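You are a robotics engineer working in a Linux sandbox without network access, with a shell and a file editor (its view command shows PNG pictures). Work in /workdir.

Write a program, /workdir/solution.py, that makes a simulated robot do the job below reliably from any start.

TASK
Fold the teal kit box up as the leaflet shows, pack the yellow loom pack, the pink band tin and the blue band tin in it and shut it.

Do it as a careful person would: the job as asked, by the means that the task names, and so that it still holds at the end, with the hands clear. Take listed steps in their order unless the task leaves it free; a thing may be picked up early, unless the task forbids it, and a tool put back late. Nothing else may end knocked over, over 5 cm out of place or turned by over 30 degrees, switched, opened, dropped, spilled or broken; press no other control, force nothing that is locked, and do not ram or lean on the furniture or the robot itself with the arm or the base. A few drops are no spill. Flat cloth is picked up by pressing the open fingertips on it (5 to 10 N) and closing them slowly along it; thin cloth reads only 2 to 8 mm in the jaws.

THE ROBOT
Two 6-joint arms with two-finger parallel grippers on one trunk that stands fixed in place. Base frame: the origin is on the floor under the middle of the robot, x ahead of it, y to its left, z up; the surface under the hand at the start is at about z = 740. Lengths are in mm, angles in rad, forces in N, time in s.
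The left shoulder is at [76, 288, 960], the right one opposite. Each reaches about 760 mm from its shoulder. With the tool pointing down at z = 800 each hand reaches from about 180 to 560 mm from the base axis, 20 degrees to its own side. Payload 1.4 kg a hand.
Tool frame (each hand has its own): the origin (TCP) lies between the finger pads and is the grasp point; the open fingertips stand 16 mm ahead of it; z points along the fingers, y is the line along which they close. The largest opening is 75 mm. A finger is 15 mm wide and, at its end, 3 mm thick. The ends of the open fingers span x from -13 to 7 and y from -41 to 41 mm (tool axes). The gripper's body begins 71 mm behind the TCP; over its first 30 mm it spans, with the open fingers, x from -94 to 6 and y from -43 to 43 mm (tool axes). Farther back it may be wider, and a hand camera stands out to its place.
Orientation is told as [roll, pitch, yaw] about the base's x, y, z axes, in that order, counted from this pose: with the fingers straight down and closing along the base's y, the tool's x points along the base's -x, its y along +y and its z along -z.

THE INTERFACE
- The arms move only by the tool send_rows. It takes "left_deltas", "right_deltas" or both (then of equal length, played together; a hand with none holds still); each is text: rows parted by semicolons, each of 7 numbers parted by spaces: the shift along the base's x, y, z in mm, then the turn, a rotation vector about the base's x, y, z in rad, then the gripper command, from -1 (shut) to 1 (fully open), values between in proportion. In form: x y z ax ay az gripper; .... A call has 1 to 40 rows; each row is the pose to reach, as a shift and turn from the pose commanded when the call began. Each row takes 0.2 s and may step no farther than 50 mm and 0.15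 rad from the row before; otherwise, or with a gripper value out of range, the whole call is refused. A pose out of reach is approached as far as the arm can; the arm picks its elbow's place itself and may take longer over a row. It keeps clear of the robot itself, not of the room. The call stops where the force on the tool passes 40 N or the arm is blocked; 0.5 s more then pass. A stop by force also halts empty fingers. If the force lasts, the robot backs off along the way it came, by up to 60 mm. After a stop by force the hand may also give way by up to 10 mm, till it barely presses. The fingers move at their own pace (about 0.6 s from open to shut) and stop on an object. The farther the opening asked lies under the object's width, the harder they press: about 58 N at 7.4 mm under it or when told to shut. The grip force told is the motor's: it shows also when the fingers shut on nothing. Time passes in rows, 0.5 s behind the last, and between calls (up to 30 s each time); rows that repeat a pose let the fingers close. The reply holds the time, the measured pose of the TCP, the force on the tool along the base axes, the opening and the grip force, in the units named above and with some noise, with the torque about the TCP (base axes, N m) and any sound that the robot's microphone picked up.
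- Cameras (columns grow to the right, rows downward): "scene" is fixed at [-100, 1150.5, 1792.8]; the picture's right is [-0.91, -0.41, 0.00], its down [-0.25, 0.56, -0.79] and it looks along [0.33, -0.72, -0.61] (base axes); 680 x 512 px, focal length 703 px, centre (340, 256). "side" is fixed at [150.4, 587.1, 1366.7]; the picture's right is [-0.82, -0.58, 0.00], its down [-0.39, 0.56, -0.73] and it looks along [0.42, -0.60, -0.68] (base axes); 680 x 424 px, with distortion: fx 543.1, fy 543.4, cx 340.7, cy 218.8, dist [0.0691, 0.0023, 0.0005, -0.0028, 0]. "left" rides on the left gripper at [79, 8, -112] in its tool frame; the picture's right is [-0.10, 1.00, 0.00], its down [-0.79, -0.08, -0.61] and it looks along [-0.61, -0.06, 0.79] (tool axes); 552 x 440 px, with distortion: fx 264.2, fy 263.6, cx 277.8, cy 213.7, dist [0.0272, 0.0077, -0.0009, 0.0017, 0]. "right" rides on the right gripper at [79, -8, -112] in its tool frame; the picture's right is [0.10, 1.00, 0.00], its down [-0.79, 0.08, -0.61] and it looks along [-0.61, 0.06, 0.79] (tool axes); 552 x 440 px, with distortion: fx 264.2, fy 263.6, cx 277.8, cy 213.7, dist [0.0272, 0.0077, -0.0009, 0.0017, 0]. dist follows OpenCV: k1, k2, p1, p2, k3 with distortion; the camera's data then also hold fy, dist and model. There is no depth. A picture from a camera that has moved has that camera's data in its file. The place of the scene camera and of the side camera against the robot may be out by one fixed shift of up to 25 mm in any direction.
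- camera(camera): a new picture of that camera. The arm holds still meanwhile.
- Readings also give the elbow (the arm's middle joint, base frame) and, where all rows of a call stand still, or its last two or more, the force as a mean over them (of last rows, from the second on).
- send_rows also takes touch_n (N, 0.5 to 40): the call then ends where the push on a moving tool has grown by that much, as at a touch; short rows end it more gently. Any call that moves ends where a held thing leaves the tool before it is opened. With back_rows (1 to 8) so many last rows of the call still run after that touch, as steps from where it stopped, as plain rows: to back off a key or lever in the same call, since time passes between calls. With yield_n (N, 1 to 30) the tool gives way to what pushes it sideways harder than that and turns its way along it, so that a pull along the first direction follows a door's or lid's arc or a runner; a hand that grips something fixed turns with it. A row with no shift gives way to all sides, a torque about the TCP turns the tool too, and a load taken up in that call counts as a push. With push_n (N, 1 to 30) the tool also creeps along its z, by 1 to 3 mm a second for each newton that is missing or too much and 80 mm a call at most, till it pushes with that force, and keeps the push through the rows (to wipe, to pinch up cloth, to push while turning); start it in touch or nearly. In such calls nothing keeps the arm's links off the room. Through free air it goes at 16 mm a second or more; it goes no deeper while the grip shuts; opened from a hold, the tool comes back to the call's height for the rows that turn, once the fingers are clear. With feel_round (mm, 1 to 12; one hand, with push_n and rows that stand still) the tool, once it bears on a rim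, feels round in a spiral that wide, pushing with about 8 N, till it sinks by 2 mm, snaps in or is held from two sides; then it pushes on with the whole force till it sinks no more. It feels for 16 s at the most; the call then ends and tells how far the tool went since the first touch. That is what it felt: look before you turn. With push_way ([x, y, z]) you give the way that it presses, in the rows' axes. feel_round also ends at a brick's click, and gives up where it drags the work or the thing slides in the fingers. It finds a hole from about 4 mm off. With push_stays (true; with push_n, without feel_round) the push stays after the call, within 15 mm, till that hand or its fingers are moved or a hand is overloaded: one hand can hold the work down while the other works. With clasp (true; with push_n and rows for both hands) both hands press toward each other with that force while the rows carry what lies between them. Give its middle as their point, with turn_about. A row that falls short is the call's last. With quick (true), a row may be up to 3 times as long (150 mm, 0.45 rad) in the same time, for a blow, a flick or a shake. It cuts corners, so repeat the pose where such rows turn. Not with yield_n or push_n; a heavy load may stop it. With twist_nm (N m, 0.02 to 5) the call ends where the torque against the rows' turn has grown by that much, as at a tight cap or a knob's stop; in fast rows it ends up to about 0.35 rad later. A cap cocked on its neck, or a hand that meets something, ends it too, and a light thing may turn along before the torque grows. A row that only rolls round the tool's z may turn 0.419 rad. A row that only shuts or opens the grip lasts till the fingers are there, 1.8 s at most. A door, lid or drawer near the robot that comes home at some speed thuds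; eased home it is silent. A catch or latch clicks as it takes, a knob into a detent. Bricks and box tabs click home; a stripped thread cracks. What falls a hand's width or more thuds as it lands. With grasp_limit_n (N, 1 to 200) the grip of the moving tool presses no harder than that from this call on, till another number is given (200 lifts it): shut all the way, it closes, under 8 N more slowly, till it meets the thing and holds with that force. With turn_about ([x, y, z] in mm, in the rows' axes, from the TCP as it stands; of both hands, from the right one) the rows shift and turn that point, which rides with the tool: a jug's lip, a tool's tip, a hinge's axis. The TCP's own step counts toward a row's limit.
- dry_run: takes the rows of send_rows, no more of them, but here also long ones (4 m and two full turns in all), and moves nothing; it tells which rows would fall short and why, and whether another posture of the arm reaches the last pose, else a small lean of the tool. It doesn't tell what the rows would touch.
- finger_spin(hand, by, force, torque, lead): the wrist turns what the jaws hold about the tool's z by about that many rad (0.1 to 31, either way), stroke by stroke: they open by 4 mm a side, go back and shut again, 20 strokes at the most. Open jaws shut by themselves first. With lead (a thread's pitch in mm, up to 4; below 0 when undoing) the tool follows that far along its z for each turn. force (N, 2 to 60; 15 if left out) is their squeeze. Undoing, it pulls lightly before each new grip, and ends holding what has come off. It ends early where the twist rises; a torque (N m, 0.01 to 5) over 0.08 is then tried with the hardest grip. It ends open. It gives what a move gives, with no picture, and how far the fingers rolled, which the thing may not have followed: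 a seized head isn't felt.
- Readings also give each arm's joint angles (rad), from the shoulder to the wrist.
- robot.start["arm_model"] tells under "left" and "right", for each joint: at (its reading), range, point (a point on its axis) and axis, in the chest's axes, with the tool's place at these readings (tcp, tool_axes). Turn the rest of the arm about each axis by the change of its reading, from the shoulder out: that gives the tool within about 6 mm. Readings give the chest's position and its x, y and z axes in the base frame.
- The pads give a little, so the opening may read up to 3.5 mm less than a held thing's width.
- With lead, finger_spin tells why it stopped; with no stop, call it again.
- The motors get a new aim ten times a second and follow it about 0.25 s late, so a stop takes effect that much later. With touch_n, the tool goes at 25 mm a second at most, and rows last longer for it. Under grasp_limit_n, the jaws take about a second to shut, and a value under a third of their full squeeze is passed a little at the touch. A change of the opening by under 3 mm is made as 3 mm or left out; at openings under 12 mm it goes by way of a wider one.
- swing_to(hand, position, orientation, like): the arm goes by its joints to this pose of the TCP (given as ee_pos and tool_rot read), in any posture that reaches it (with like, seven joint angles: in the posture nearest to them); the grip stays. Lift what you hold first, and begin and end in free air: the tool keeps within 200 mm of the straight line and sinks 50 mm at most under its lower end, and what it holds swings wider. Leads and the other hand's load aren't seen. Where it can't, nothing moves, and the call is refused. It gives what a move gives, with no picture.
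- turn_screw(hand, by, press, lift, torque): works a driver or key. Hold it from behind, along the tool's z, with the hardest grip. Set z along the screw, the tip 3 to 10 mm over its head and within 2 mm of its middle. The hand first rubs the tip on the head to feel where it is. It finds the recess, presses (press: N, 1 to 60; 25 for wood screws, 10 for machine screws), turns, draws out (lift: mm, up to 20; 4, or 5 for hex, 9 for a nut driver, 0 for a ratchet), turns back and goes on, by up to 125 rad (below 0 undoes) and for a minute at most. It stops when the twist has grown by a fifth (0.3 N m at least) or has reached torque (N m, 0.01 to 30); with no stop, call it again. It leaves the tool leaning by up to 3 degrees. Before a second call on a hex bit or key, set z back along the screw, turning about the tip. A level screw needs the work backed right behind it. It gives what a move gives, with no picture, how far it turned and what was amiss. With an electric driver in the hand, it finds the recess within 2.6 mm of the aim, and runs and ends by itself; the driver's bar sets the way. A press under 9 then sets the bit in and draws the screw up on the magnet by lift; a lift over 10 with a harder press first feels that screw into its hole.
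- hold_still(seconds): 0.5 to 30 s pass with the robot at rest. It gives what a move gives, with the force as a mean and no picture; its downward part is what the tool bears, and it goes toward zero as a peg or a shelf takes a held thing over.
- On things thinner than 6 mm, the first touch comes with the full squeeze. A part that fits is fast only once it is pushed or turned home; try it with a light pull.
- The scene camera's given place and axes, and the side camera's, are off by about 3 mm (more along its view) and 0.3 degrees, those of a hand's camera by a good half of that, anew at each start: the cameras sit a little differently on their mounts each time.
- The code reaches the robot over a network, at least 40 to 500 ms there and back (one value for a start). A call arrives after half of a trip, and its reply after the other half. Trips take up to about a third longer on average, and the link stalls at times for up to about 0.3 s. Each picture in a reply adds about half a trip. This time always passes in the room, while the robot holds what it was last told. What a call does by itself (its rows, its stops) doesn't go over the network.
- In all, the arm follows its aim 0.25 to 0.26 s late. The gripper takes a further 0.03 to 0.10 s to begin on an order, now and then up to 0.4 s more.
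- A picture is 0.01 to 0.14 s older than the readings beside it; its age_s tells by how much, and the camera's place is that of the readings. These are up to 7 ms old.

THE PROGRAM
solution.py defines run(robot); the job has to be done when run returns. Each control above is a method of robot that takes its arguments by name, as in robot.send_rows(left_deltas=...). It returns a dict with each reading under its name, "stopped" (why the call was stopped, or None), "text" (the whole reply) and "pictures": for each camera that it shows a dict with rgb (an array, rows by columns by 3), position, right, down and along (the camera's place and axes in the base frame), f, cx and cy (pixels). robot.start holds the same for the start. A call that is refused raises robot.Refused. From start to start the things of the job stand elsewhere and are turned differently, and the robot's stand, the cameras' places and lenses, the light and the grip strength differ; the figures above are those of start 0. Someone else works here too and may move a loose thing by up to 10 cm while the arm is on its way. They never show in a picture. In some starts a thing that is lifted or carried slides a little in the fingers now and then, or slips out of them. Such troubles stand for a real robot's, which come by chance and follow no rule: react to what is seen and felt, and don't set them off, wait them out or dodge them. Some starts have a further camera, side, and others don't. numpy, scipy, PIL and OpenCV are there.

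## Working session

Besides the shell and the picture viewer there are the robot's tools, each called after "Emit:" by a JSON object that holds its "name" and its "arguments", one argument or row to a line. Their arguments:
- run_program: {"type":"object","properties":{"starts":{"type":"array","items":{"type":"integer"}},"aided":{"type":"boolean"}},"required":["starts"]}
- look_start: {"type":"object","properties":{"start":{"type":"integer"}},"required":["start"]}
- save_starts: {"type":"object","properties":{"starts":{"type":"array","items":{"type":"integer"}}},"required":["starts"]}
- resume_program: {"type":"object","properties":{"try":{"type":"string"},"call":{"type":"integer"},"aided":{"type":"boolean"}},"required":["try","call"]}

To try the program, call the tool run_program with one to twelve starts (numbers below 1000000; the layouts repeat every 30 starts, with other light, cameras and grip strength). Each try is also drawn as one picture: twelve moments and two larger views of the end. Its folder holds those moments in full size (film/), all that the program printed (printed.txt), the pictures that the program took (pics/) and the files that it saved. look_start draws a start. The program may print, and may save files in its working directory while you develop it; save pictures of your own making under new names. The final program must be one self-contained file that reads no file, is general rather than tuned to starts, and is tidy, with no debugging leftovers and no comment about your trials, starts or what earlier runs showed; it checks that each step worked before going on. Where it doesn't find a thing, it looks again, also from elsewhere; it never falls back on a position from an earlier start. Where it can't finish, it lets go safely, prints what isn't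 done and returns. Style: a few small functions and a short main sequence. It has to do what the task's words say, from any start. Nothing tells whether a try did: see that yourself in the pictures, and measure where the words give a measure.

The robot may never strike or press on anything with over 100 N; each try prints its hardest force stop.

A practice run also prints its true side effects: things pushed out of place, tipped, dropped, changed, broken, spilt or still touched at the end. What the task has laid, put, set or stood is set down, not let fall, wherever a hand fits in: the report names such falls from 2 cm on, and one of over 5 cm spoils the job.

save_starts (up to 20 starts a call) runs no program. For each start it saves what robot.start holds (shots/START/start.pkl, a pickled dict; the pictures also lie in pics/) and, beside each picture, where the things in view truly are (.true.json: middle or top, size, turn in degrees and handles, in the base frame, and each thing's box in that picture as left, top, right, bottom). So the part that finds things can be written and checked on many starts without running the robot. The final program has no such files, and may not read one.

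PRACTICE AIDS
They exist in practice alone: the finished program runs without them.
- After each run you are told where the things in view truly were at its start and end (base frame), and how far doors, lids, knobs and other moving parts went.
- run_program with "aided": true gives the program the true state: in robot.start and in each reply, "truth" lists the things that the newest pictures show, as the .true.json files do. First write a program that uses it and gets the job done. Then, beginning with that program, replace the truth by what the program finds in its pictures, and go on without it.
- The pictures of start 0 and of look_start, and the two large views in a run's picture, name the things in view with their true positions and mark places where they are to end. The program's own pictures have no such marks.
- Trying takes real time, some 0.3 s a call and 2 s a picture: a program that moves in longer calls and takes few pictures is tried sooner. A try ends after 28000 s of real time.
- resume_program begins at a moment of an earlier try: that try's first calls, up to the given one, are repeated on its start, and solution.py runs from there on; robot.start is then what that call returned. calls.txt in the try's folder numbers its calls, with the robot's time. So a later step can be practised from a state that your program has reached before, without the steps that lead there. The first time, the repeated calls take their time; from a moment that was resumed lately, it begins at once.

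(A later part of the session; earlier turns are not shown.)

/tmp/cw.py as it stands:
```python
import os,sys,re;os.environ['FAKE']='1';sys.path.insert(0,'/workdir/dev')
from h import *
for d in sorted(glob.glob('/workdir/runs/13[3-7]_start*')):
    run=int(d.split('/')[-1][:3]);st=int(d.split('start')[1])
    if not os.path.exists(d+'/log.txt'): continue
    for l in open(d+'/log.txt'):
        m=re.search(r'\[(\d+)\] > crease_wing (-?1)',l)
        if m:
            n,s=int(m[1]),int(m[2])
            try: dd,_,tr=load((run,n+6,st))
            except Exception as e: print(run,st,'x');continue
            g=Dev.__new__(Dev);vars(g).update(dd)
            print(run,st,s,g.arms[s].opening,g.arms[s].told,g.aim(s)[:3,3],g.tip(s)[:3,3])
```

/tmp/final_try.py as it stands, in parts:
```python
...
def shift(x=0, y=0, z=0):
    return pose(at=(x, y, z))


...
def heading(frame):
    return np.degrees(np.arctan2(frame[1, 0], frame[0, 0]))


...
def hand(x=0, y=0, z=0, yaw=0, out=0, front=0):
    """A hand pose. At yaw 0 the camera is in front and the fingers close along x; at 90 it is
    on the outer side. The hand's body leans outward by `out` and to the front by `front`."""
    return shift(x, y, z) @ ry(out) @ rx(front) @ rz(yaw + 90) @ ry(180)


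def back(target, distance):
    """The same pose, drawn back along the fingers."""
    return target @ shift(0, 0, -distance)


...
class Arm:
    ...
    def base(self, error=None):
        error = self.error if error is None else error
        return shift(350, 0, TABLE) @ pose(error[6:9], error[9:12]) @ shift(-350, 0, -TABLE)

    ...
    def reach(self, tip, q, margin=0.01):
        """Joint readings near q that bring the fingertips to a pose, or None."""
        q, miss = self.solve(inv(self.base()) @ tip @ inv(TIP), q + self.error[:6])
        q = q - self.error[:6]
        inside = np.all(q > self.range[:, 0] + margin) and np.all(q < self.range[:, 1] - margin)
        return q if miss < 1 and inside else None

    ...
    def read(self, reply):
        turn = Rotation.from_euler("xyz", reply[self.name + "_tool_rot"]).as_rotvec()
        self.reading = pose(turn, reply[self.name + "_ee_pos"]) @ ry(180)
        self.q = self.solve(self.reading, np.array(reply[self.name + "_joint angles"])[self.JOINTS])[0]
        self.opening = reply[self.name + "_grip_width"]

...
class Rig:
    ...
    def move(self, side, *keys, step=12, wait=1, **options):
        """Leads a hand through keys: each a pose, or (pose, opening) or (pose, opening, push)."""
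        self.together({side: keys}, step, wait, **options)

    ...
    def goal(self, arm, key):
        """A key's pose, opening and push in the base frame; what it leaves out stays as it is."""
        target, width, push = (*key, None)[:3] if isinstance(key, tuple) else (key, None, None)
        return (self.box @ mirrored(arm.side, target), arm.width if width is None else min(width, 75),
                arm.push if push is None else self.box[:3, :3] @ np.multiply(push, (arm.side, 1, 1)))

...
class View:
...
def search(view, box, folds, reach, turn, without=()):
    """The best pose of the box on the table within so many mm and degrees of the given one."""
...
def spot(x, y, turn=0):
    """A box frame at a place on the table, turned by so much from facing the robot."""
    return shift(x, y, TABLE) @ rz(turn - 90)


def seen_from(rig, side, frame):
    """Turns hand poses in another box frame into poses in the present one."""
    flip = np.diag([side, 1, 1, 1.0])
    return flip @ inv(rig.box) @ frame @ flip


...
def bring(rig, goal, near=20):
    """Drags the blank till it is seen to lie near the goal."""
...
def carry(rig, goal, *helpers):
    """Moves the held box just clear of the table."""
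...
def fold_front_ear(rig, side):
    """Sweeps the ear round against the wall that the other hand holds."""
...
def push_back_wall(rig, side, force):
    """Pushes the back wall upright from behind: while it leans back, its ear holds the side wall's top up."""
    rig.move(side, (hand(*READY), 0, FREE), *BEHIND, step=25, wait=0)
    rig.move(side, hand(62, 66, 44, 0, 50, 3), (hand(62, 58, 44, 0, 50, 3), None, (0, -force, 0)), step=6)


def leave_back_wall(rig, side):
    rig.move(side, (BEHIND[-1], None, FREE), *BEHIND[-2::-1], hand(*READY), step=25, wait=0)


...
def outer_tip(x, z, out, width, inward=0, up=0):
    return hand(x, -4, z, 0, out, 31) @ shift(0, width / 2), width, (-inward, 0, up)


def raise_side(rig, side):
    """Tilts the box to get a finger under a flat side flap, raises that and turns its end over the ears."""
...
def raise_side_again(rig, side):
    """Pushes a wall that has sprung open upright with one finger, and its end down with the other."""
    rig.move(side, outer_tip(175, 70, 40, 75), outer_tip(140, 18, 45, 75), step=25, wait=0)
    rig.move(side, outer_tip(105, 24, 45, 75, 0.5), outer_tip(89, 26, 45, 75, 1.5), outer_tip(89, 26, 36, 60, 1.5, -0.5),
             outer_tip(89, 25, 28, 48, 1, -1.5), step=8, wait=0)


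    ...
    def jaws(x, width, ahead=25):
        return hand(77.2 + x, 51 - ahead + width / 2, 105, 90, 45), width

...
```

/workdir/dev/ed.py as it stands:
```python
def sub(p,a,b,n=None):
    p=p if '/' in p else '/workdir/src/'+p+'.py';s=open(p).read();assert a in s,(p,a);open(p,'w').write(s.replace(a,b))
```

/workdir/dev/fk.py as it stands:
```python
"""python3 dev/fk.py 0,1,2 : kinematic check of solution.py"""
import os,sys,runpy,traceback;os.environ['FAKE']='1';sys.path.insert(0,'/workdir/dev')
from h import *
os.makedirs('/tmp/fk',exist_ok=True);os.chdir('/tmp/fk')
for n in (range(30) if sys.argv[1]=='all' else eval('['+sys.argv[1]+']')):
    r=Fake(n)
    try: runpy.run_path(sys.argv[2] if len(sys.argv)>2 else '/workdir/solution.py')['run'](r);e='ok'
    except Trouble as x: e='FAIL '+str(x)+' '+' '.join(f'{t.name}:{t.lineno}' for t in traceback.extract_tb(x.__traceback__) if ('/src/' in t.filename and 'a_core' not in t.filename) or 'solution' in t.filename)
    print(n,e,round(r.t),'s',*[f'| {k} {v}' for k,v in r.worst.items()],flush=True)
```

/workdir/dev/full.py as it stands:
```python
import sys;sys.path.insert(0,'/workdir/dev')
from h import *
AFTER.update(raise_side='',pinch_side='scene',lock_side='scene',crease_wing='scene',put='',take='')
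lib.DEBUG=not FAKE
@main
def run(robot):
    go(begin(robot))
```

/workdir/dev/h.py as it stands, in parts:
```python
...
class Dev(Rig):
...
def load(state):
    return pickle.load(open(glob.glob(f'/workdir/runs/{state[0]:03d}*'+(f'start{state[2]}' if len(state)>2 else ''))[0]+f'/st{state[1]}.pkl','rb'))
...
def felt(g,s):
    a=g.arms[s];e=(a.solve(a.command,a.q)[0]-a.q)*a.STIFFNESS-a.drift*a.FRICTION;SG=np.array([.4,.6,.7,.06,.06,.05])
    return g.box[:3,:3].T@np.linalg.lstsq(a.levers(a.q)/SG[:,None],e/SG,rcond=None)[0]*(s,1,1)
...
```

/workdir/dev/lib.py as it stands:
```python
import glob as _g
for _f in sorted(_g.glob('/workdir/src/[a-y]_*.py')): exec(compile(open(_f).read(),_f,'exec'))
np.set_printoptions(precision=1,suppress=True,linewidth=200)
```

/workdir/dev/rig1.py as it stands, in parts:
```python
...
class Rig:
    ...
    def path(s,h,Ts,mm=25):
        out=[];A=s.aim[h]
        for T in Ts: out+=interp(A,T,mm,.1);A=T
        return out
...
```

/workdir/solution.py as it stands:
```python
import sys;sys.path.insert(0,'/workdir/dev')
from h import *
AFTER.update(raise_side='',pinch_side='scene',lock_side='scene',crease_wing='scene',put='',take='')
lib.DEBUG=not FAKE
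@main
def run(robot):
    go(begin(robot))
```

View /workdir/pics/a.png

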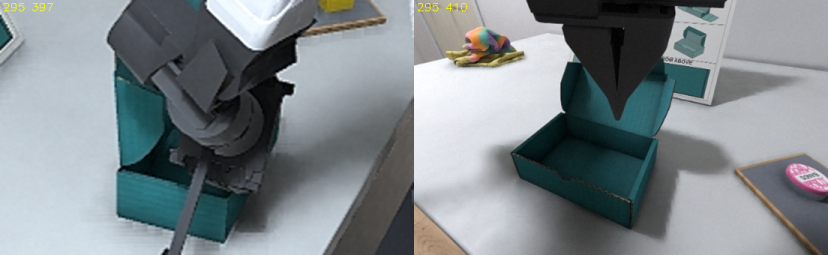

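```bash
cd /workdir && cat > /tmp/both.py <<'E'
import os,sys;os.environ['FAKE']='1';sys.path.insert(0,'/workdir/dev')
from h import *
run,st,a,b=map(int,sys.argv[1:5])
for n in range(a,b+1):
    try: d,_,tr=load((run,n,st))
    except FileNotFoundError: continue
    g=Dev.__new__(Dev);vars(g).update(d)
    print(n,*[f"{NAME[s][0]} {g.tip(s)[:3,3]} F{felt(g,s)} w{g.arms[s].opening}" for s in NAME],sep=' | ')
E
python3 /tmp/both.py 142 295 376 410; grep -h "crease_wing 1" -A1 runs/14[12]_start*/log.txt | grep box | cut -c1-45; echo; grep -h "crease_wing -1" -A1 runs/14[12]_start*/log.txt | grep box | cut -c1-45 | tr '\n' ' '; sed -i 's/13\[3-7\]/14[12]/' /tmp/cw.py; python3 /tmp/cw.py | awk '{print $2,$3,$4}' | tr '\n' ';'
```

```text
376 | l [ 46.9 -50.   38.9] F[-0.5  0.4 -0.6] w1.4 | r [190.7 -28.2 112.6] F[-0.8  0.5 -1.6] w20.1
378 | l [ 49.5 -49.8  37. ] F[ -0.8   0.1 -15.1] w1.4 | r [190.7 -28.1 112.7] F[-0.8  0.6 -1.7] w20.1
380 | l [ 49.3 -49.8  36.9] F[ -0.8   0.2 -15.1] w1.4 | r [190.7 -28.1 112.7] F[-0.8  0.6 -1.7] w20.1
382 | l [ 50.1 -50.2  36.8] F[ -1.2  -0.  -15.8] w1.4 | r [159.6 -24.5 112.9] F[-0.8  0.7 -1.8] w20.1
384 | l [ 50.  -50.3  36.8] F[ -1.1  -0.  -15.7] w1.4 | r [103.3  54.2 111.3] F[ 0.1 -0.9  0.7] w1.0
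388 | l [ 48.1 -48.6  36.7] F[  0.7  -0.5 -13.1] w1.4 | r [ 92.1   2.4 165.9] F[-0.2  0.2  0.4] w30.1
390 | l [ 48.  -48.5  36.7] F[  0.7  -0.5 -13. ] w1.4 | r [151.8  47.1 106. ] F[ 0.1 -0.4 -0.3] w46.1
392 | l [ 48.  -48.4  36.7] F[  0.7  -0.5 -13.1] w1.4 | r [ 55.8  45.8 104.9] F[-0.5  0.5  0. ] w44.2
394 | l [ 47.9 -48.   36.8] F[  0.6  -0.6 -13.3] w1.4 | r [ 54.4  47.9 105.6] F[-0.3  0.5 -0.5] w40.6
396 | l [ 47.9 -48.   36.8] F[  0.6  -0.6 -13.3] w1.4 | r [152.8  48.4 103. ] F[0.  0.4 0.5] w44.7
397 | l [ 47.9 -48.   36.8] F[  0.6  -0.6 -13.3] w1.4 | r [152.8  48.4 103. ] F[0.  0.4 0.5] w44.7
399 | l [ 48.  -47.7  36.7] F[  0.6  -0.6 -13.2] w1.4 | r [ 43.7  38.8 172.5] F[-0.8  0.6 -1. ] w1.0
401 | l [ 48.  -47.6  36.7] F[  0.6  -0.6 -13.2] w1.4 | r [ 41.6 141.8  80.9] F[-0.5 -0.8 -1.4] w1.0
403 | l [ 47.9 -47.6  36.7] F[  0.7  -0.7 -13. ] w1.4 | r [ 59.5  88.2 181.8] F[-0.1 -0.4  0.3] w30.1
405 | l [189.3 -25.1 110.6] F[-0.1  0.  -0.2] w19.7 | r [ 59.6  88.1 181.8] F[-0.1 -0.4  0.2] w30.1
407 | l [263.1 -45.5 169.8] F[ 0.1 -0.1  0.4] w19.7 | r [ 59.5  88.  181.8] F[-0.1 -0.4  0.2] w30.1
409 | l [263.  -45.4 169.8] F[ 0.1 -0.1  0.4] w19.7 | r [ 74.1 -46.6 162.7] F[-0.2 -0.   0.7] w0.0
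410 | l [264.4 -51.1 169.8] F[ 0.1 -0.1  0.4] w19.7 | r [ 72.7 -54.1 162.7] F[-0.2 -0.   0.7] w0.0
[417] box [ 1. -1.  0.] 0 tilt 0 bw=90 fw=89 
[393] box [ 1. -1.  0.] -1 tilt 0 bw=90 fw=89
[399] box [ 0. -3.  0.] 0 tilt 0 bw=90 fw=89 
[401] box [-2.  3.  0.] 0 tilt 0 bw=90 fw=89 
[386] box [1. 2. 0.] 0 tilt 0 bw=90 fw=90 lbe
[386] box [-1.  1.  0.] -1 tilt 0 bw=90 fw=89
[447] box [-2.  2.  0.] 0 tilt 0 bw=90 fw=89 
[408] box [-0.  4.  1.] 0 tilt 1 bw=91 fw=89 
[486] box [-0.  1.  0.] 0 tilt 0 bw=90 fw=89 
[384] box [-0. -1.  0.] 0 tilt 0 bw=90 fw=89 
[498] box [ 2. -0.  0.] -1 tilt 0 bw=90 fw=90
[384] box [ 1. -1.  0.] -1 tilt 0 bw=90 fw=90
[416] box [-0.  2.  0.] 0 tilt 0 bw=90 fw=89 
[384] box [ 1. -1.  0.] -1 tilt 0 bw=90 fw=89
[421] box [-1.  5.  1.] 0 tilt 1 bw=91 fw=89 
[473] box [-2. -5.  0.] 0 tilt 0 bw=89 fw=90 
[391] box [1. 0. 0.] 0 tilt 0 bw=90 fw=90 lbe
[384] box [1. 3. 1.] 0 tilt 1 bw=90 fw=89 lbe
[443] box [0. 3. 1.] 0 tilt 1 bw=90 fw=89 lbe
[417] box [-0.  1.  0.] 0 tilt 0 bw=90 fw=89 
[447] box [1. 5. 1.] 0 tilt 1 bw=90 fw=89 lbe
[397] box [2. 9. 0.] 0 tilt 0 bw=89 fw=90 lbe
[403] box [2. 4. 0.] 0 tilt 0 fw=89 lbe=89 lf

[385] box [ 0. -3.  0.] 1 tilt 0 bw=90 fw=90  [361] box [ 0. -2.  0.] 0 tilt 0 bw=90 fw=90  [367] box [2. 2. 0.] 0 tilt 0 bw=91 fw=90 lbe [369] box [1. 2. 0.] 0 tilt 0 bw=90 fw=90 lbe [354] box [-0. -0.  0.] -1 tilt 0 bw=90 fw=90 [354] box [ 0. -2.  0.] -1 tilt 0 bw=90 fw=90 [361] box [-1. -1.  0.] 1 tilt 0 bw=90 fw=90  [415] box [-0.  6.  0.] 0 tilt 1 bw=90 fw=89  [376] box [-2. -0.  0.] 0 tilt 0 bw=90 fw=90  [454] box [ 2. -1.  0.] 0 tilt 0 bw=90 fw=90  [352] box [-1. -0.  0.] 0 tilt 0 bw=90 fw=90  [466] box [3. 0. 0.] -1 tilt 0 bw=90 fw=90 lb [352] box [-2.  3.  0.] 1 tilt 0 bw=90 fw=90  [384] box [0. 1. 0.] 0 tilt 0 bw=90 fw=90 lbe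 [352] box [ 1. -0.  0.] -1 tilt 0 bw=90 fw=90 [389] box [-1.  1.  0.] 1 tilt 0 bw=90 fw=90  [441] box [2. 1. 0.] 0 tilt 0 bw=90 fw=90 lbe [359] box [2. 1. 0.] 0 tilt 0 bw=90 fw=90 lbe [352] box [-1.  1.  0.] 1 tilt 0 bw=90 fw=90  [411] box [ 0. -0.  0.] 0 tilt 0 bw=90 fw=90  [385] box [1. 2. 0.] 0 tilt 0 bw=90 fw=90 lbe [415] box [ 0. -1.  0.] 1 tilt 0 bw=90 fw=90  [365] box [0. 2. 0.] 0 tilt 0 bw=90 fw=90 lbe [371] box [-1.  1.  0.] 0 tilt 0 bw=90 fw=90  241 -1 4.4;241 1 4.4;242 -1 4.8;242 1 4.4;243 -1 4.5;243 1 4.6;244 -1 4.6;244 1 4.3;247 -1 4.5;247 1 4.5;248 -1 4.7;248 1 4.7;249 -1 3.2;249 -1 4.6;249 1 4.1;250 -1 4.3;250 1 4.3;252 -1 4.8;252 1 4.5;257 -1 4.7;257 1 4.4;261 -1 4.6;261 1 4.8;264 -1 4.8;264 1 4.5;270 -1 4.6;270 1 4.2;275 -1 4.8;275 1 4.8;276 -1 4.3;276 1 4.3;283 -1 4.4;283 1 4.4;284 -1 4.7;284 1 4.7;285 -1 4.8;285 1 4.6;286 -1 4.6;286 1 4.9;288 -1 4.5;288 1 4.5;289 -1 4.2;289 1 4.5;295 -1 4.8;295 1 40.6;297 -1 4.7;297 1 5.2;
```

```bash
cd /workdir && cat > /tmp/st.py <<'E'
import os,sys,re;os.environ['FAKE']='1';sys.path.insert(0,'/workdir/dev')
from h import *
for d in sorted(glob.glob('/workdir/runs/137_start*')+glob.glob('/workdir/runs/14[12]_start*')):
    run=int(d.split('/')[-1][:3]);st=int(d.split('start')[1]);L=open(d+'/log.txt').read()
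    m=re.search(r'\[(\d+)\] > pinch_side 1\n(.*?)\[(\d+)\] (> lock_side 1|#6)(.*?)#6',L,re.S)
    if not m: continue
    a,b=int(m[1]),int(m[3]);ck=re.findall(r'! (\d+) heard: click',m[2]+m[5]);leans=[]
    for n in range(a,b):
        try: dd,_,tr=load((run,n,st))
        except FileNotFoundError: continue
        g=Dev.__new__(Dev);vars(g).update(dd);A=g.aim(1);r=g.arms[1]
        lean=round(np.degrees(np.arcsin(-A[0,2]/cos(31))))
        if lean<-14 and r.told==0:
            mg=np.degrees(np.minimum(r.q-r.range[:,0],r.range[:,1]-r.q));leans.append(f"{lean}{'*' if str(n) in ck else ''}(j{mg.argmin()}:{mg.min():.0f})");B=g.box;Lg=g.aim(-1)[:2,3]
    w=re.findall(r'rwt=(\d+)',m[2])
    print(run,st,B[:2,3].round(),round(heading(B)+90),'L',Lg,*leans,'rwt',w,'lockclick' if 'click' in m[5] else '')
E
python3 /tmp/st.py; python3 - <<'E'
import os,sys;os.environ['FAKE']='1';sys.path.insert(0,'/workdir/dev')
from h import *
dd,_,tr=load((142,371,291));r=dd['arms'][1];print(np.degrees(r.q),np.degrees(r.range).T,np.degrees(r.error[:9]),r.error[9:12])
E
```

```text
137 104 [385. 175.] 10 L [ 46.4 -59.4] -16*(j3:41) rwt ['94'] 
137 119 [378.  75.] 6 L [ 48.8 -55.2] -16*(j4:60) rwt ['94'] 
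137 80 [397. 100.] 1 L [ 49.3 -56.4] -16*(j3:50) rwt ['90'] 
137 82 [390.  92.] 5 L [ 45.6 -59.4] -16*(j3:54) rwt ['94'] 
137 83 [398.  77.] 1 L [ 54.8 -54.5] -16*(j3:54) rwt ['91'] 
137 86 [385. 175.] 10 L [ 47.  -56.9] -16*(j3:44) rwt ['90'] 
137 87 [385. 175.] 10 L [ 46.2 -56.3] -16*(j3:44) rwt ['90'] 
137 88 [386.  81.] 5 L [ 46.1 -55.3] -16*(j3:55) rwt ['92'] 
137 90 [400. 145.] 4 L [ 50.1 -55.2] -16*(j3:43) rwt ['88'] 
137 95 [427. 163.] 6 L [ 44.8 -58. ] -16*(j3:34) rwt ['94'] 
137 96 [391. 136.] 6 L [ 50.2 -57.7] -16*(j3:47) rwt ['94'] 
141 241 [410.  88.] 5 L [ 49.9 -56.6] -16*(j3:56) rwt ['91'] 
141 242 [387.  87.] 5 L [ 47.3 -56.2] -16*(j3:60) rwt ['93'] 
141 243 [385.  78.] 6 L [ 49.8 -55.1] -16*(j4:58) rwt ['88'] 
141 244 [393. 140.] 6 L [ 47.  -58.9] -16*(j3:47) rwt ['87'] 
141 247 [385. 111.] 5 L [ 48.2 -57.7] -16*(j3:54) rwt ['93'] 
141 248 [386.  82.] 5 L [ 49.3 -54.5] -16*(j3:60) rwt ['92'] 
141 249 [384.  98.] 5 L [ 47.1 -57.6] -16*(j3:52) rwt ['91'] 
141 250 [387. 114.] 6 L [ 48.9 -56.5] -16*(j3:55) rwt ['93'] 
141 252 [382.  96.] 6 L [ 50.  -55.5] -16*(j3:57) rwt ['88'] 
141 257 [380.  86.] 3 L [ 47.6 -56.2] -16*(j3:56) rwt ['94'] 
141 261 [385. 175.] 10 L [ 49.  -55.2] -16(j3:40) -24*(j3:24) rwt ['88'] 
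141 264 [390. 161.] 8 L [ 48.  -57.3] -16*(j3:43) rwt ['92'] 
142 270 [383. 146.] 6 L [ 49.8 -53.7] -16*(j3:45) rwt ['89'] 
142 275 [414. 138.] 6 L [ 50.1 -53.6] -16*(j3:42) rwt ['91'] 
142 276 [380. 136.] 6 L [ 50.3 -55.8] -16*(j3:49) rwt ['91'] 
142 283 [384. 114.] 5 L [ 48.4 -54.4] -16(j3:50) -24(j3:39) -21(j3:39) -21(j3:39) -16(j3:51) -24(j3:40) -21(j3:40) -21(j3:40) -16*(j3:50) rwt ['78', '78', '86'] 
142 284 [391. 183.] 8 L [ 47.3 -58.9] -16*(j3:35) rwt ['86'] 
142 285 [381.  81.] 6 L [ 46.6 -55.5] -16*(j4:58) rwt ['94'] 
142 286 [389.  79.] 6 L [ 52.9 -56.4] -16(j3:60) rwt ['95'] 
142 288 [387.  82.] 4 L [ 50.  -56.4] -16*(j3:56) rwt ['91'] 
142 289 [389.  82.] 4 L [ 47.2 -56.7] -16*(j4:59) rwt ['93'] 
142 295 [388.  84.] 3 L [ 48.1 -57. ] -16*(j3:55) rwt ['93'] 
142 297 [385. 175.] 10 L [ 48.  -57.6] -16*(j3:44) rwt ['94'] 
[ 57.6  73.   36.7  65.3 122.7  45.2] [[-148.  -88.    2.  -88.    2. -118.]
 [ 173.  118.  175.   88.  178.  118.]] [ 0.1  0.1  0.5 -2.  -0.2 -3.7 -0.6 -0.4 -0.1] [-5.7 -3.5  3.7]
```

```bash
cd /workdir && cat > /tmp/st2.py <<'E'
import os,sys,re;os.environ['FAKE']='1';sys.path.insert(0,'/workdir/dev')
from h import *
R=[]
for d in sorted(glob.glob('/workdir/runs/137_start*')+glob.glob('/workdir/runs/14[12]_start*')):
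    run=int(d.split('/')[-1][:3]);st=int(d.split('start')[1]);L=open(d+'/log.txt').read()
    m=re.search(r'#4\n(.*?)\[(\d+)\] #5\n(.*?)\[(\d+)\] > raise_side 1',L,re.S)
    if not m: continue
    a=re.findall(r"'bw': (\d+)\}.*? bw=(\d+)",m[1]);b=re.findall(r" bw=(\d+)",m[3]);n=int(re.findall(r"'rbe': -?\d+\} \[(\d+)\] box (\[.*?\])",m[3])[-1][0])
    e=re.findall(r"\] box (\[.*?\])",m[3])
    dd,_,tr=load((run,n-5,st));g=Dev.__new__(Dev);vars(g).update(dd)
    R.append((int(b[-1]),run,st,'meas/true',a[-1],'before,after',b,e[-2:],g.aim(1)[:3,3],g.tip(1)[:3,3],felt(g,1)))
for r in sorted(R,key=lambda r:r[0]): print(*r[1:])
E
python3 /tmp/st2.py
```

```text
142 283 meas/true ('88', '87') before,after ['85', '76'] ['[-1. -4.  0.]', '[ 2. -1.  0.]'] [47. 38.  9.] [47.8 40.3 12.2] [-0.5  1.2 -1.1]
141 243 meas/true ('88', '90') before,after ['88', '77'] ['[-1. -2.  0.]', '[ 1. -0.  0.]'] [47. 38.  9.] [48.  40.4 10.6] [-0.1  0.8 -0. ]
137 88 meas/true ('92', '93') before,after ['92', '78'] ['[-1. -2.  0.]', '[ 0. -1.  0.]'] [47. 38.  9.] [47.  39.9 11.2] [-0.6  1.6 -0.9]
141 241 meas/true ('91', '92') before,after ['90', '78'] ['[ 1. -2.  0.]', '[ 1. -0.  0.]'] [47. 38.  9.] [48.4 41.2 11.1] [-1.   2.1 -0.9]
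141 242 meas/true ('91', '91') before,after ['88', '78'] ['[ 0. -3.  0.]', '[ 2. -2.  0.]'] [47. 38.  9.] [47.1 40.4 11.6] [-0.6  1.3 -0.7]
142 270 meas/true ('91', '92') before,after ['90', '79'] ['[-1. -3.  0.]', '[ 1. -0.  0.]'] [47. 38.  9.] [46.6 39.2 11.6] [-0.9  1.8 -1.2]
137 96 meas/true ('94', '94') before,after ['90', '80'] ['[-0. -2.  0.]', '[ 0. -2.  0.]'] [47. 38.  9.] [48.  41.3 12.1] [-0.4  1.1 -0.5]
141 257 meas/true ('93', '93') before,after ['91', '80'] ['[-2. -3.  0.]', '[-1. -0.  0.]'] [47. 38.  9.] [46.6 40.1 11.4] [-0.5  1.4 -0.6]
142 285 meas/true ('94', '94') before,after ['93', '80'] ['[-0. -3.  0.]', '[ 1. -1.  0.]'] [47. 38.  9.] [46.9 40.8 10.2] [0.3 0.1 0.7]
142 288 meas/true ('93', '93') before,after ['90', '80'] ['[-1. -3.  0.]', '[ 0. -2.  0.]'] [47. 38.  9.] [47.1 40.5 11.3] [-0.5  1.1 -0.7]
142 291 meas/true ('93', '92') before,after ['91', '80'] ['[-1. -1.  0.]', '[0. 1. 0.]'] [47. 38.  9.] [47.7 41.3 14.3] [-1.   1.7 -1.4]
137 86 meas/true ('91', '91') before,after ['89', '81'] ['[ 1. -2.  0.]', '[ 1. -1.  0.]'] [47. 38.  9.] [49.  41.6 11.7] [-0.1  0.6 -0.2]
141 248 meas/true ('93', '94') before,after ['91', '81'] ['[-1. -3.  0.]', '[ 0. -2.  0.]'] [47. 38.  9.] [47.  40.8 11.5] [-0.2  0.9 -0.3]
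141 249 meas/true ('92', '92') before,after ['90', '81'] ['[-1. -1.  0.]', '[ 0. -0.  0.]'] [47. 38.  9.] [47.5 43.2 12.7] [-0.2  0.7 -0.1]
141 252 meas/true ('95', '94') before,after ['91', '81'] ['[ 0. -1.  0.]', '[ 2. -0.  0.]'] [47. 38.  9.] [47.4 40.2 10.4] [-0.2  0.6 -0.1]
137 104 meas/true ('91', '90') before,after ['87', '82'] ['[ 0. -2.  0.]', '[ 2. -1.  0.]'] [47. 38.  9.] [47.2 41.2 12.1] [ 0.   0.5 -0.2]
137 119 meas/true ('96', '97') before,after ['96', '82'] ['[ 0. -2.  0.]', '[ 1. -1.  0.]'] [47. 38.  9.] [46.5 41.  12. ] [-0.1  0.8 -0.4]
137 83 meas/true ('94', '94') before,after ['92', '91', '90', '82'] ['[-1. -2.  0.]', '[-1. -2.  0.]'] [47. 38.  9.] [48.3 40.7 11.7] [-0.   0.7 -0.6]
141 244 meas/true ('91', '91') before,after ['88', '82'] ['[-0. -2.  0.]', '[ 1. -1.  0.]'] [47. 38.  9.] [46.6 41.2 12.2] [-0.3  1.  -0.4]
141 264 meas/true ('92', '92') before,after ['89', '82'] ['[-1. -3.  0.]', '[ 0. -1.  0.]'] [47. 38.  9.] [45.9 41.5 12.6] [-0.7  1.5 -0.5]
142 276 meas/true ('97', '97') before,after ['96', '82'] ['[-1. -5.  0.]', '[ 1. -2.  0.]'] [47. 38.  9.] [47.7 39.5 10.3] [ 0.1  0.9 -0. ]
142 297 meas/true ('94', '95') before,after ['92', '82'] ['[-1. -1.  0.]', '[ 1. -1.  0.]'] [47. 38.  9.] [47.5 40.9 11.7] [ 0.   0.5 -0.3]
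137 82 meas/true ('93', '93') before,after ['90', '83'] ['[ 0. -1.  0.]', '[ 1. -0.  0.]'] [47. 38.  9.] [47.6 43.  12.6] [-0.3  0.7 -0.1]
137 87 meas/true ('93', '94') before,after ['90', '83'] ['[-0. -1.  0.]', '[2. 0. 0.]'] [47. 38.  9.] [47.9 41.1 12.4] [-0.4  1.1 -0.7]
137 95 meas/true ('93', '93') before,after ['89', '83'] ['[ 1. -1.  0.]', '[2. 0. 0.]'] [47. 38.  9.] [47.9 42.3 13.7] [-1.   1.6 -1.2]
142 275 meas/true ('92', '93') before,after ['91', '83'] ['[-0. -3.  0.]', '[ 2. -2.  0.]'] [47. 38.  9.] [46.9 40.6 12.6] [-0.6  1.  -1. ]
142 284 meas/true ('92', '92') before,after ['89', '83'] ['[-0. -2.  0.]', '[ 1. -2.  0.]'] [47. 38.  9.] [46.5 41.9 12.6] [ 0.1  0.4 -0.1]
137 80 meas/true ('93', '94') before,after ['91', '91', '91', '89', '84'] ['[3. 1. 0.]', '[4. 2. 0.]'] [47. 38.  9.] [47.5 41.8 12.4] [-0.5  0.9 -0.7]
137 90 meas/true ('94', '94') before,after ['91', '90', '84'] ['[-0. -3.  0.]', '[ 1. -1.  0.]'] [47. 38.  9.] [46.4 42.  12.3] [-0.2  0.6 -0.1]
141 247 meas/true ('93', '93') before,after ['90', '84'] ['[-1. -1.  0.]', '[-0. -0.  0.]'] [47. 38.  9.] [46.9 40.5 11.4] [ 0.   0.6 -0.3]
141 261 meas/true ('96', '94') before,after ['91', '84'] ['[1. 1. 0.]', '[3. 1. 0.]'] [47. 38.  9.] [49.3 42.3 13.2] [-0.4  1.  -0.7]
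142 289 meas/true ('97', '98') before,after ['96', '84', '84', '84', '85'] ['[ 0. -0.  0.]', '[-0. -1.  0.]'] [47. 38.  9.] [46.5 41.4 12.3] [-0.6  1.2 -0.6]
141 250 meas/true ('95', '95') before,after ['93', '86'] ['[-2. -2.  0.]', '[ 1. -1.  0.]'] [47. 38.  9.] [47.8 41.3 10.7] [-0.2  0.6  0.1]
142 295 meas/true ('94', '95') before,after ['93', '86'] ['[-1. -2.  0.]', '[ 0. -1.  0.]'] [47. 38.  9.] [45.  40.3 11.7] [-0.1  0.6 -0.2]
142 286 meas/true ('96', '97') before,after ['94', '87'] ['[-1. -2.  0.]', '[ 0. -2.  0.]'] [47. 38.  9.] [48.1 41.2 11.6] [-0.5  1.  -0.6]
```

```bash
cd /workdir && cat > /tmp/e2.py <<'E'
import sys;sys.path.insert(0,'/workdir/dev')
from ed import sub
sub('a_core','''    def together(self, keys''','''    def attempt(self, side, *keys, **options):
        """A move that may be out of reach; tells whether it was made."""
        try:
            self.move(side, *keys, **options)
        except Trouble:
            return False
        return True

    def together(self, keys''')
sub('c_survey','''        target = seen_from(rig, side, arm.base() @ frame) @ hand(x, y, z, *turns)
        if arm.reach(rig.goal(arm, target)[0], arm.q) is None:
            continue
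        rig.move(side, (target, 30), step=35, wait=2)
''','''        if not rig.attempt(side, (seen_from(rig, side, arm.base() @ frame) @ hand(x, y, z, *turns), 30), step=35, wait=2):
            continue
''')
sub('g_lid','''    rig.move(side, jaws(25, 45), jaws(-22, 45))
    rig.move(side, jaws(-22, 3, 3.5), step=6, wait=2)
    caught = rig.arms[side].opening > 3.9
    rig.move(side, jaws(-22, 45), jaws(25, 45), jaws(75, 45), wait=0)
''','''    rig.move(side, jaws(25, 45), jaws(0, 45), jaws(-12, 45, 22), jaws(-22, 45, 16))
    rig.move(side, jaws(-22, 3, 3.5), step=6, wait=2)
    caught = 3.9 < rig.arms[side].opening < 8
    rig.move(side, jaws(-22, 45), jaws(25, 45), jaws(75, 45), wait=0)
''')
sub('f_sides','''    if rig.box[1, 3] > 185:
        carry(rig, spot(385, 175, 10), side)
    for lean, force in ((-16, 5), (-24, 13), (-32, 14)):
        rig.move(side, outer_tip(84, 22, lean, 0, up=-force), step=6, wait=2)
        if "click" in rig.heard or side == LEFT:
            break
''','''    if rig.box[1, 3] > 175:
        carry(rig, spot(385, 160, 8), side)
    lean = -16
    rig.move(side, outer_tip(84, 22, lean, 0, up=-5), step=6, wait=2)
    for farther in (-24, -28, -32) if side == RIGHT else ():
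        if "click" in rig.heard or not rig.attempt(side, outer_tip(84, 22, farther, 0, up=-13.5), step=6, wait=2):
            break
        lean = farther
''')
sub('d_hands','''            rig.move(side, (aim, width, FREE), aim, back(aim, 20), shift(z=max(85 - aim[2, 3], 20)) @ back(aim, 45), wait=0)
    for side in NAME:
        if side != rig.holder:
            rig.move(side, hand(*READY), step=25, wait=0)
''','''            rise = shift(z=max(85 - aim[2, 3], 20))
            rig.move(side, (aim, width, FREE), wait=1)
            if not rig.attempt(side, back(aim, 20), rise @ back(aim, 45), wait=0):
                rig.attempt(side, rise @ aim, wait=0)
    for side in NAME:
        if side != rig.holder:
            rig.attempt(side, hand(*READY), step=25, wait=0)
''')
sub('y_main','''        fold_front_ear(rig, side)
        raise_side(rig, side)
    else:
        if side == RIGHT:
            push_back_wall(rig, side, 1.5)
            leave_back_wall(rig, side)
        raise_side_again(rig, side)
''','''        fold_front_ear(rig, side)
    if side == RIGHT:
        push_back_wall(rig, side, 1.5)
        leave_back_wall(rig, side)
    if flat:
        raise_side(rig, side)
    else:
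        raise_side_again(rig, side)
''')
sub('y_main','''        bring(rig, spot(max(min(x - 8, 325), x - 85), np.clip(y + 20, 0, max(clear, 180)), 9))
''','''        y = np.clip(y + 20, 0, max(clear, 180))
        bring(rig, spot(max(min(x - 8, 325, 530 - y), x - 85), y, 9))
''')
E
python3 /tmp/e2.py; cp dev/full.py solution.py; (python3 dev/fk.py 21,11,5,14 > /tmp/f1.txt &  python3 dev/fk.py 26,27,1,7 > /tmp/f2.txt; wait; cat /tmp/f1.txt /tmp/f2.txt)
```

```text
Trying to fold and lock the right side: the right hand cannot reach far enough
   at make_side:60 push_back_wall:43
Trying to fold and lock the right side: the right hand cannot reach far enough
   at make_side:60 push_back_wall:43
Trying to fold and lock the right side: the right hand cannot reach far enough
   at make_side:60 push_back_wall:43
Trying to fold and lock the right side: the right hand cannot reach far enough
   at make_side:60 push_back_wall:43
Not done: fold and lock the right side
21 ok 420 s | let_go:101l joint1
Trying to fold and lock the right side: the right hand cannot reach far enough
   at make_side:60 push_back_wall:43
Trying to fold and lock the right side: the right hand cannot reach far enough
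   at make_side:60 push_back_wall:43
Trying to fold and lock the right side: the right hand cannot reach far enough
   at make_side:60 push_back_wall:43
Trying to fold and lock the right side: the right hand cannot reach far enough
   at make_side:60 push_back_wall:43
Not done: fold and lock the right side
11 ok 440 s
Trying to fold and lock the right side: the right hand cannot reach far enough
   at make_side:60 push_back_wall:43
Trying to fold and lock the right side: the right hand cannot reach far enough
   at make_side:60 push_back_wall:43
Trying to fold and lock the right side: the right hand cannot reach far enough
   at make_side:60 push_back_wall:43
Trying to fold and lock the right side: the right hand cannot reach far enough
   at make_side:60 push_back_wall:43
Not done: fold and lock the right side
5 ok 420 s
14 ok 673 s | pinch_side:99l wrist37 | pinch_side:104l wrist37 | lock_side:117l wrist60 | lock_side:118l wrist55 | lift_off:30l wrist55
26 ok 673 s | pinch_side:99l wrist37 | pinch_side:104l wrist37 | lock_side:117l wrist60 | lock_side:118l wrist55 | lift_off:30l wrist55
27 ok 693 s | pinch_side:99l wrist37 | pinch_side:104l wrist37 | lock_side:117l wrist60 | lock_side:118l wrist55 | lift_off:30l wrist55
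1 ok 672 s | pinch_side:99l wrist37 | pinch_side:104l wrist37 | lock_side:117l wrist60 | lock_side:118l wrist55 | lift_off:30l wrist55
7 ok 671 s | pinch_side:99l wrist37 | pinch_side:104l wrist37 | lock_side:117l wrist60 | lock_side:118l wrist55 | lift_off:30l wrist55
```

```bash
cd /workdir && ls src dev bak && wc -l src/*.py && cat src/y_main.py
```

```text
bak:
solution_140.py
src_101
src_108
src_112
src_124
src_126
src_134
src_137
src_141

dev:
__pycache__
avg.npy
body.py
boxm.py
build.py
bw_stats.py
bx.py
cal.py
cal_fit.pkl
calfit.py
calmod.py
calobs.pkl
cl.sh
close_drv.py
e_walls_old.txt
ed.py
fake.py
fk.py
flat.py
fliptest.py
full.py
h.py
half.npy
kin.py
last.sh
lg.py
lib.py
maps.py
outline.py
pm.py
reach.py
refine.py
rig0.py
rig1.py
roll_stats.py
show.py
steps.py
steps_old.py
tr.py
util.py

src:
a_core.py
b_see.py
c_survey.py
d_hands.py
e_walls.py
f_sides.py
g_lid.py
h_goods.py
y_main.py
  356 src/a_core.py
  200 src/b_see.py
   99 src/c_survey.py
  145 src/d_hands.py
  130 src/e_walls.py
  129 src/f_sides.py
  118 src/g_lid.py
  145 src/h_goods.py
  168 src/y_main.py
 1490 total


# ---------------------------------------------------------------- the job

def check(rig, side, fold, least, most=180, also=()):
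    """Measures a fold, and others that may have moved with it."""
    stand_aside(rig, -side)
    look(rig, side, fold, *also)
    if not least < rig.folds[fold] < most:
        raise Trouble(f"the fold stands at {rig.folds[fold]:.0f} degrees")


def packing_spot(rig):
    """Near enough for the right hand to pack the box, and clear of the goods."""
    y = np.clip(rig.goods_edge + 165, 60, 120)
    return spot(np.interp(y, (90, 120), (375, 355)), y, 4)


def bend_back_wall(rig):
    if rig.folds.get("back", 0) < 22:
        x, y = rig.box[:2, 3]
        clear = np.clip(rig.goods_edge + 275, 80, 240)
        rig.station = spot(max(385, x - 31), clear, 3 + (clear - 60) * 0.03)
        y = np.clip(y + 20, 0, max(clear, 180))
        bring(rig, spot(max(min(x - 8, 325, 530 - y), x - 85), y, 9))
        start_back_wall(rig, rig.station)
    check(rig, LEFT, "back", 22)


def bend_front_wall(rig):
    if rig.folds.get("front", 0) < 13:
        bring(rig, rig.station, 25)
        start_front_wall(rig)
    check(rig, LEFT, "front", 13, also=["back"])


def stand_back_wall(rig):
    if rig.folds["back"] < 80:
        bring(rig, rig.station, 25)
        fold_back_wall(rig)
    check(rig, LEFT, "back", 80)


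def make_side(rig, side):
    flat = ("inner", side) not in rig.folds
    if side == LEFT:
        hold(rig, RIGHT)
        carry(rig, spot(390, max(packing_spot(rig)[1, 3], 90), 0))
    elif rig.holder:
        carry(rig, rig.station if flat else spot(385, min(rig.box[1, 3], 155), 6))
    else:
        if rig.folds.get(("back ear", RIGHT), 0) < 30:
            bring(rig, rig.station, 15)
        raise_front_wall(rig)
    look(rig, side)
    if flat:
        fold_back_ear(rig, side)
        fold_front_ear(rig, side)
    if side == RIGHT:
        push_back_wall(rig, side, 1.5)
        leave_back_wall(rig, side)
    if flat:
        raise_side(rig, side)
    else:
        raise_side_again(rig, side)
    pinch_side(rig, side)
    lock_side(rig, side)


def fold_wing(rig, side):
    hold(rig, -side)
    if side == RIGHT:
        carry(rig, packing_spot(rig))
    if rig.folds.get(("wing", side), 0) < 30:
        turn_wing(rig, side)
    if not crease_wing(rig, side):
        let_go(rig)
        check(rig, -side, ("wing", side), 82)


def open_lid(rig):
    if rig.folds.get("lid", 0) > -30:
        hold(rig, LEFT)
        fold_tuck(rig)
    let_go(rig)
    check(rig, RIGHT, "lid", -90, -30)


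def pack(rig, name):
    if not rig.load:
        look(rig, RIGHT)
        if name in rig.lifted and lies_in_box(rig, name):
            return
        take(rig, name)
    put(rig, name)
    if not lies_in_box(rig, name):
        raise Trouble(f"the {name} is not seen in the box")


def close(rig):
    if rig.folds["lid"] < 20:
        # The holding hand lies low, so that the tuck flap's corner passes it.
        hold(rig, LEFT, hand(48, -51, 41, 90, 59))
        carry(rig, spot(388, rig.box[1, 3], 0))
    if rig.folds["lid"] < 62:
        look(rig, RIGHT)
        rig.move(RIGHT, hand(*READY), step=30, wait=0)
        shut_lid(rig)
    check(rig, RIGHT, "lid", 62)
    press_lid(rig)
    check(rig, RIGHT, "lid", 72)


# Each step: what it does, its function with its arguments, and the folds to measure after a trouble.
STEPS = [
    ("find the flat box", survey, (), ()),
    ("draw it clear of the goods", free_blank, (), ()),
    ("bend the back wall", bend_back_wall, (), ("back",)),
    ("bend the front wall", bend_front_wall, (), ("front", "back")),
    ("stand the back wall up", stand_back_wall, (), ("back",)),
    ("fold and lock the right side", make_side, (RIGHT,), (("outer", RIGHT),)),
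    ("fold and lock the left side", make_side, (LEFT,), (("outer", LEFT),)),
    ("fold the lid's left wing", fold_wing, (LEFT,), ()),
    ("fold the lid's right wing", fold_wing, (RIGHT,), ()),
    ("fold the tuck flap", open_lid, (), ("lid",)),
    *((f"pack the {name}", pack, (name,), ()) for name in GOODS),
    ("shut the lid", close, (), ("lid",))]


def achieve(rig, title, step, arguments, loose):
    """Does a step; after a trouble it draws back, looks and tries again. Tells whether it worked."""
    for attempt in range(4):
        try:
            if attempt:
                withdraw(rig)
                if rig.folds.get(("inner", RIGHT)) == 90:
                    let_go(rig)
                look(rig, RIGHT if rig.holder else LEFT, *loose)
                withdraw(rig)
            step(rig, *arguments)
            return True
        except (Trouble, rig.robot.Refused) as trouble:
            print(f"Trying to {title}: {trouble}")
            if DEBUG is not None: print('   at', *[f'{t.name}:{t.lineno}' for t in __import__('traceback').extract_tb(trouble.__traceback__) if '/src/' in t.filename and 'a_core' not in t.filename][1:])
    return False


def finish(rig):
    """Sets down what is still carried, lets go of the box and takes the hands clear."""
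    withdraw(rig)
    if rig.load:
        grip = grip_on(rig, rig.load, rig.places[rig.load])
        rig.move(RIGHT, shift(z=60) @ grip, step=25)
        set_down(rig, grip)
    let_go(rig)
    stand_aside(rig, LEFT, RIGHT)


def run(robot):
    rig = Rig(robot)
    for number, step in enumerate(STEPS):
        if not achieve(rig, *step):
            print("Not done:", "; ".join(title for title, *_ in STEPS[number:]))
            break
    try:
        finish(rig)
    except (Trouble, robot.Refused) as trouble:
        print(f"The hands may not be clear: {trouble}")
```

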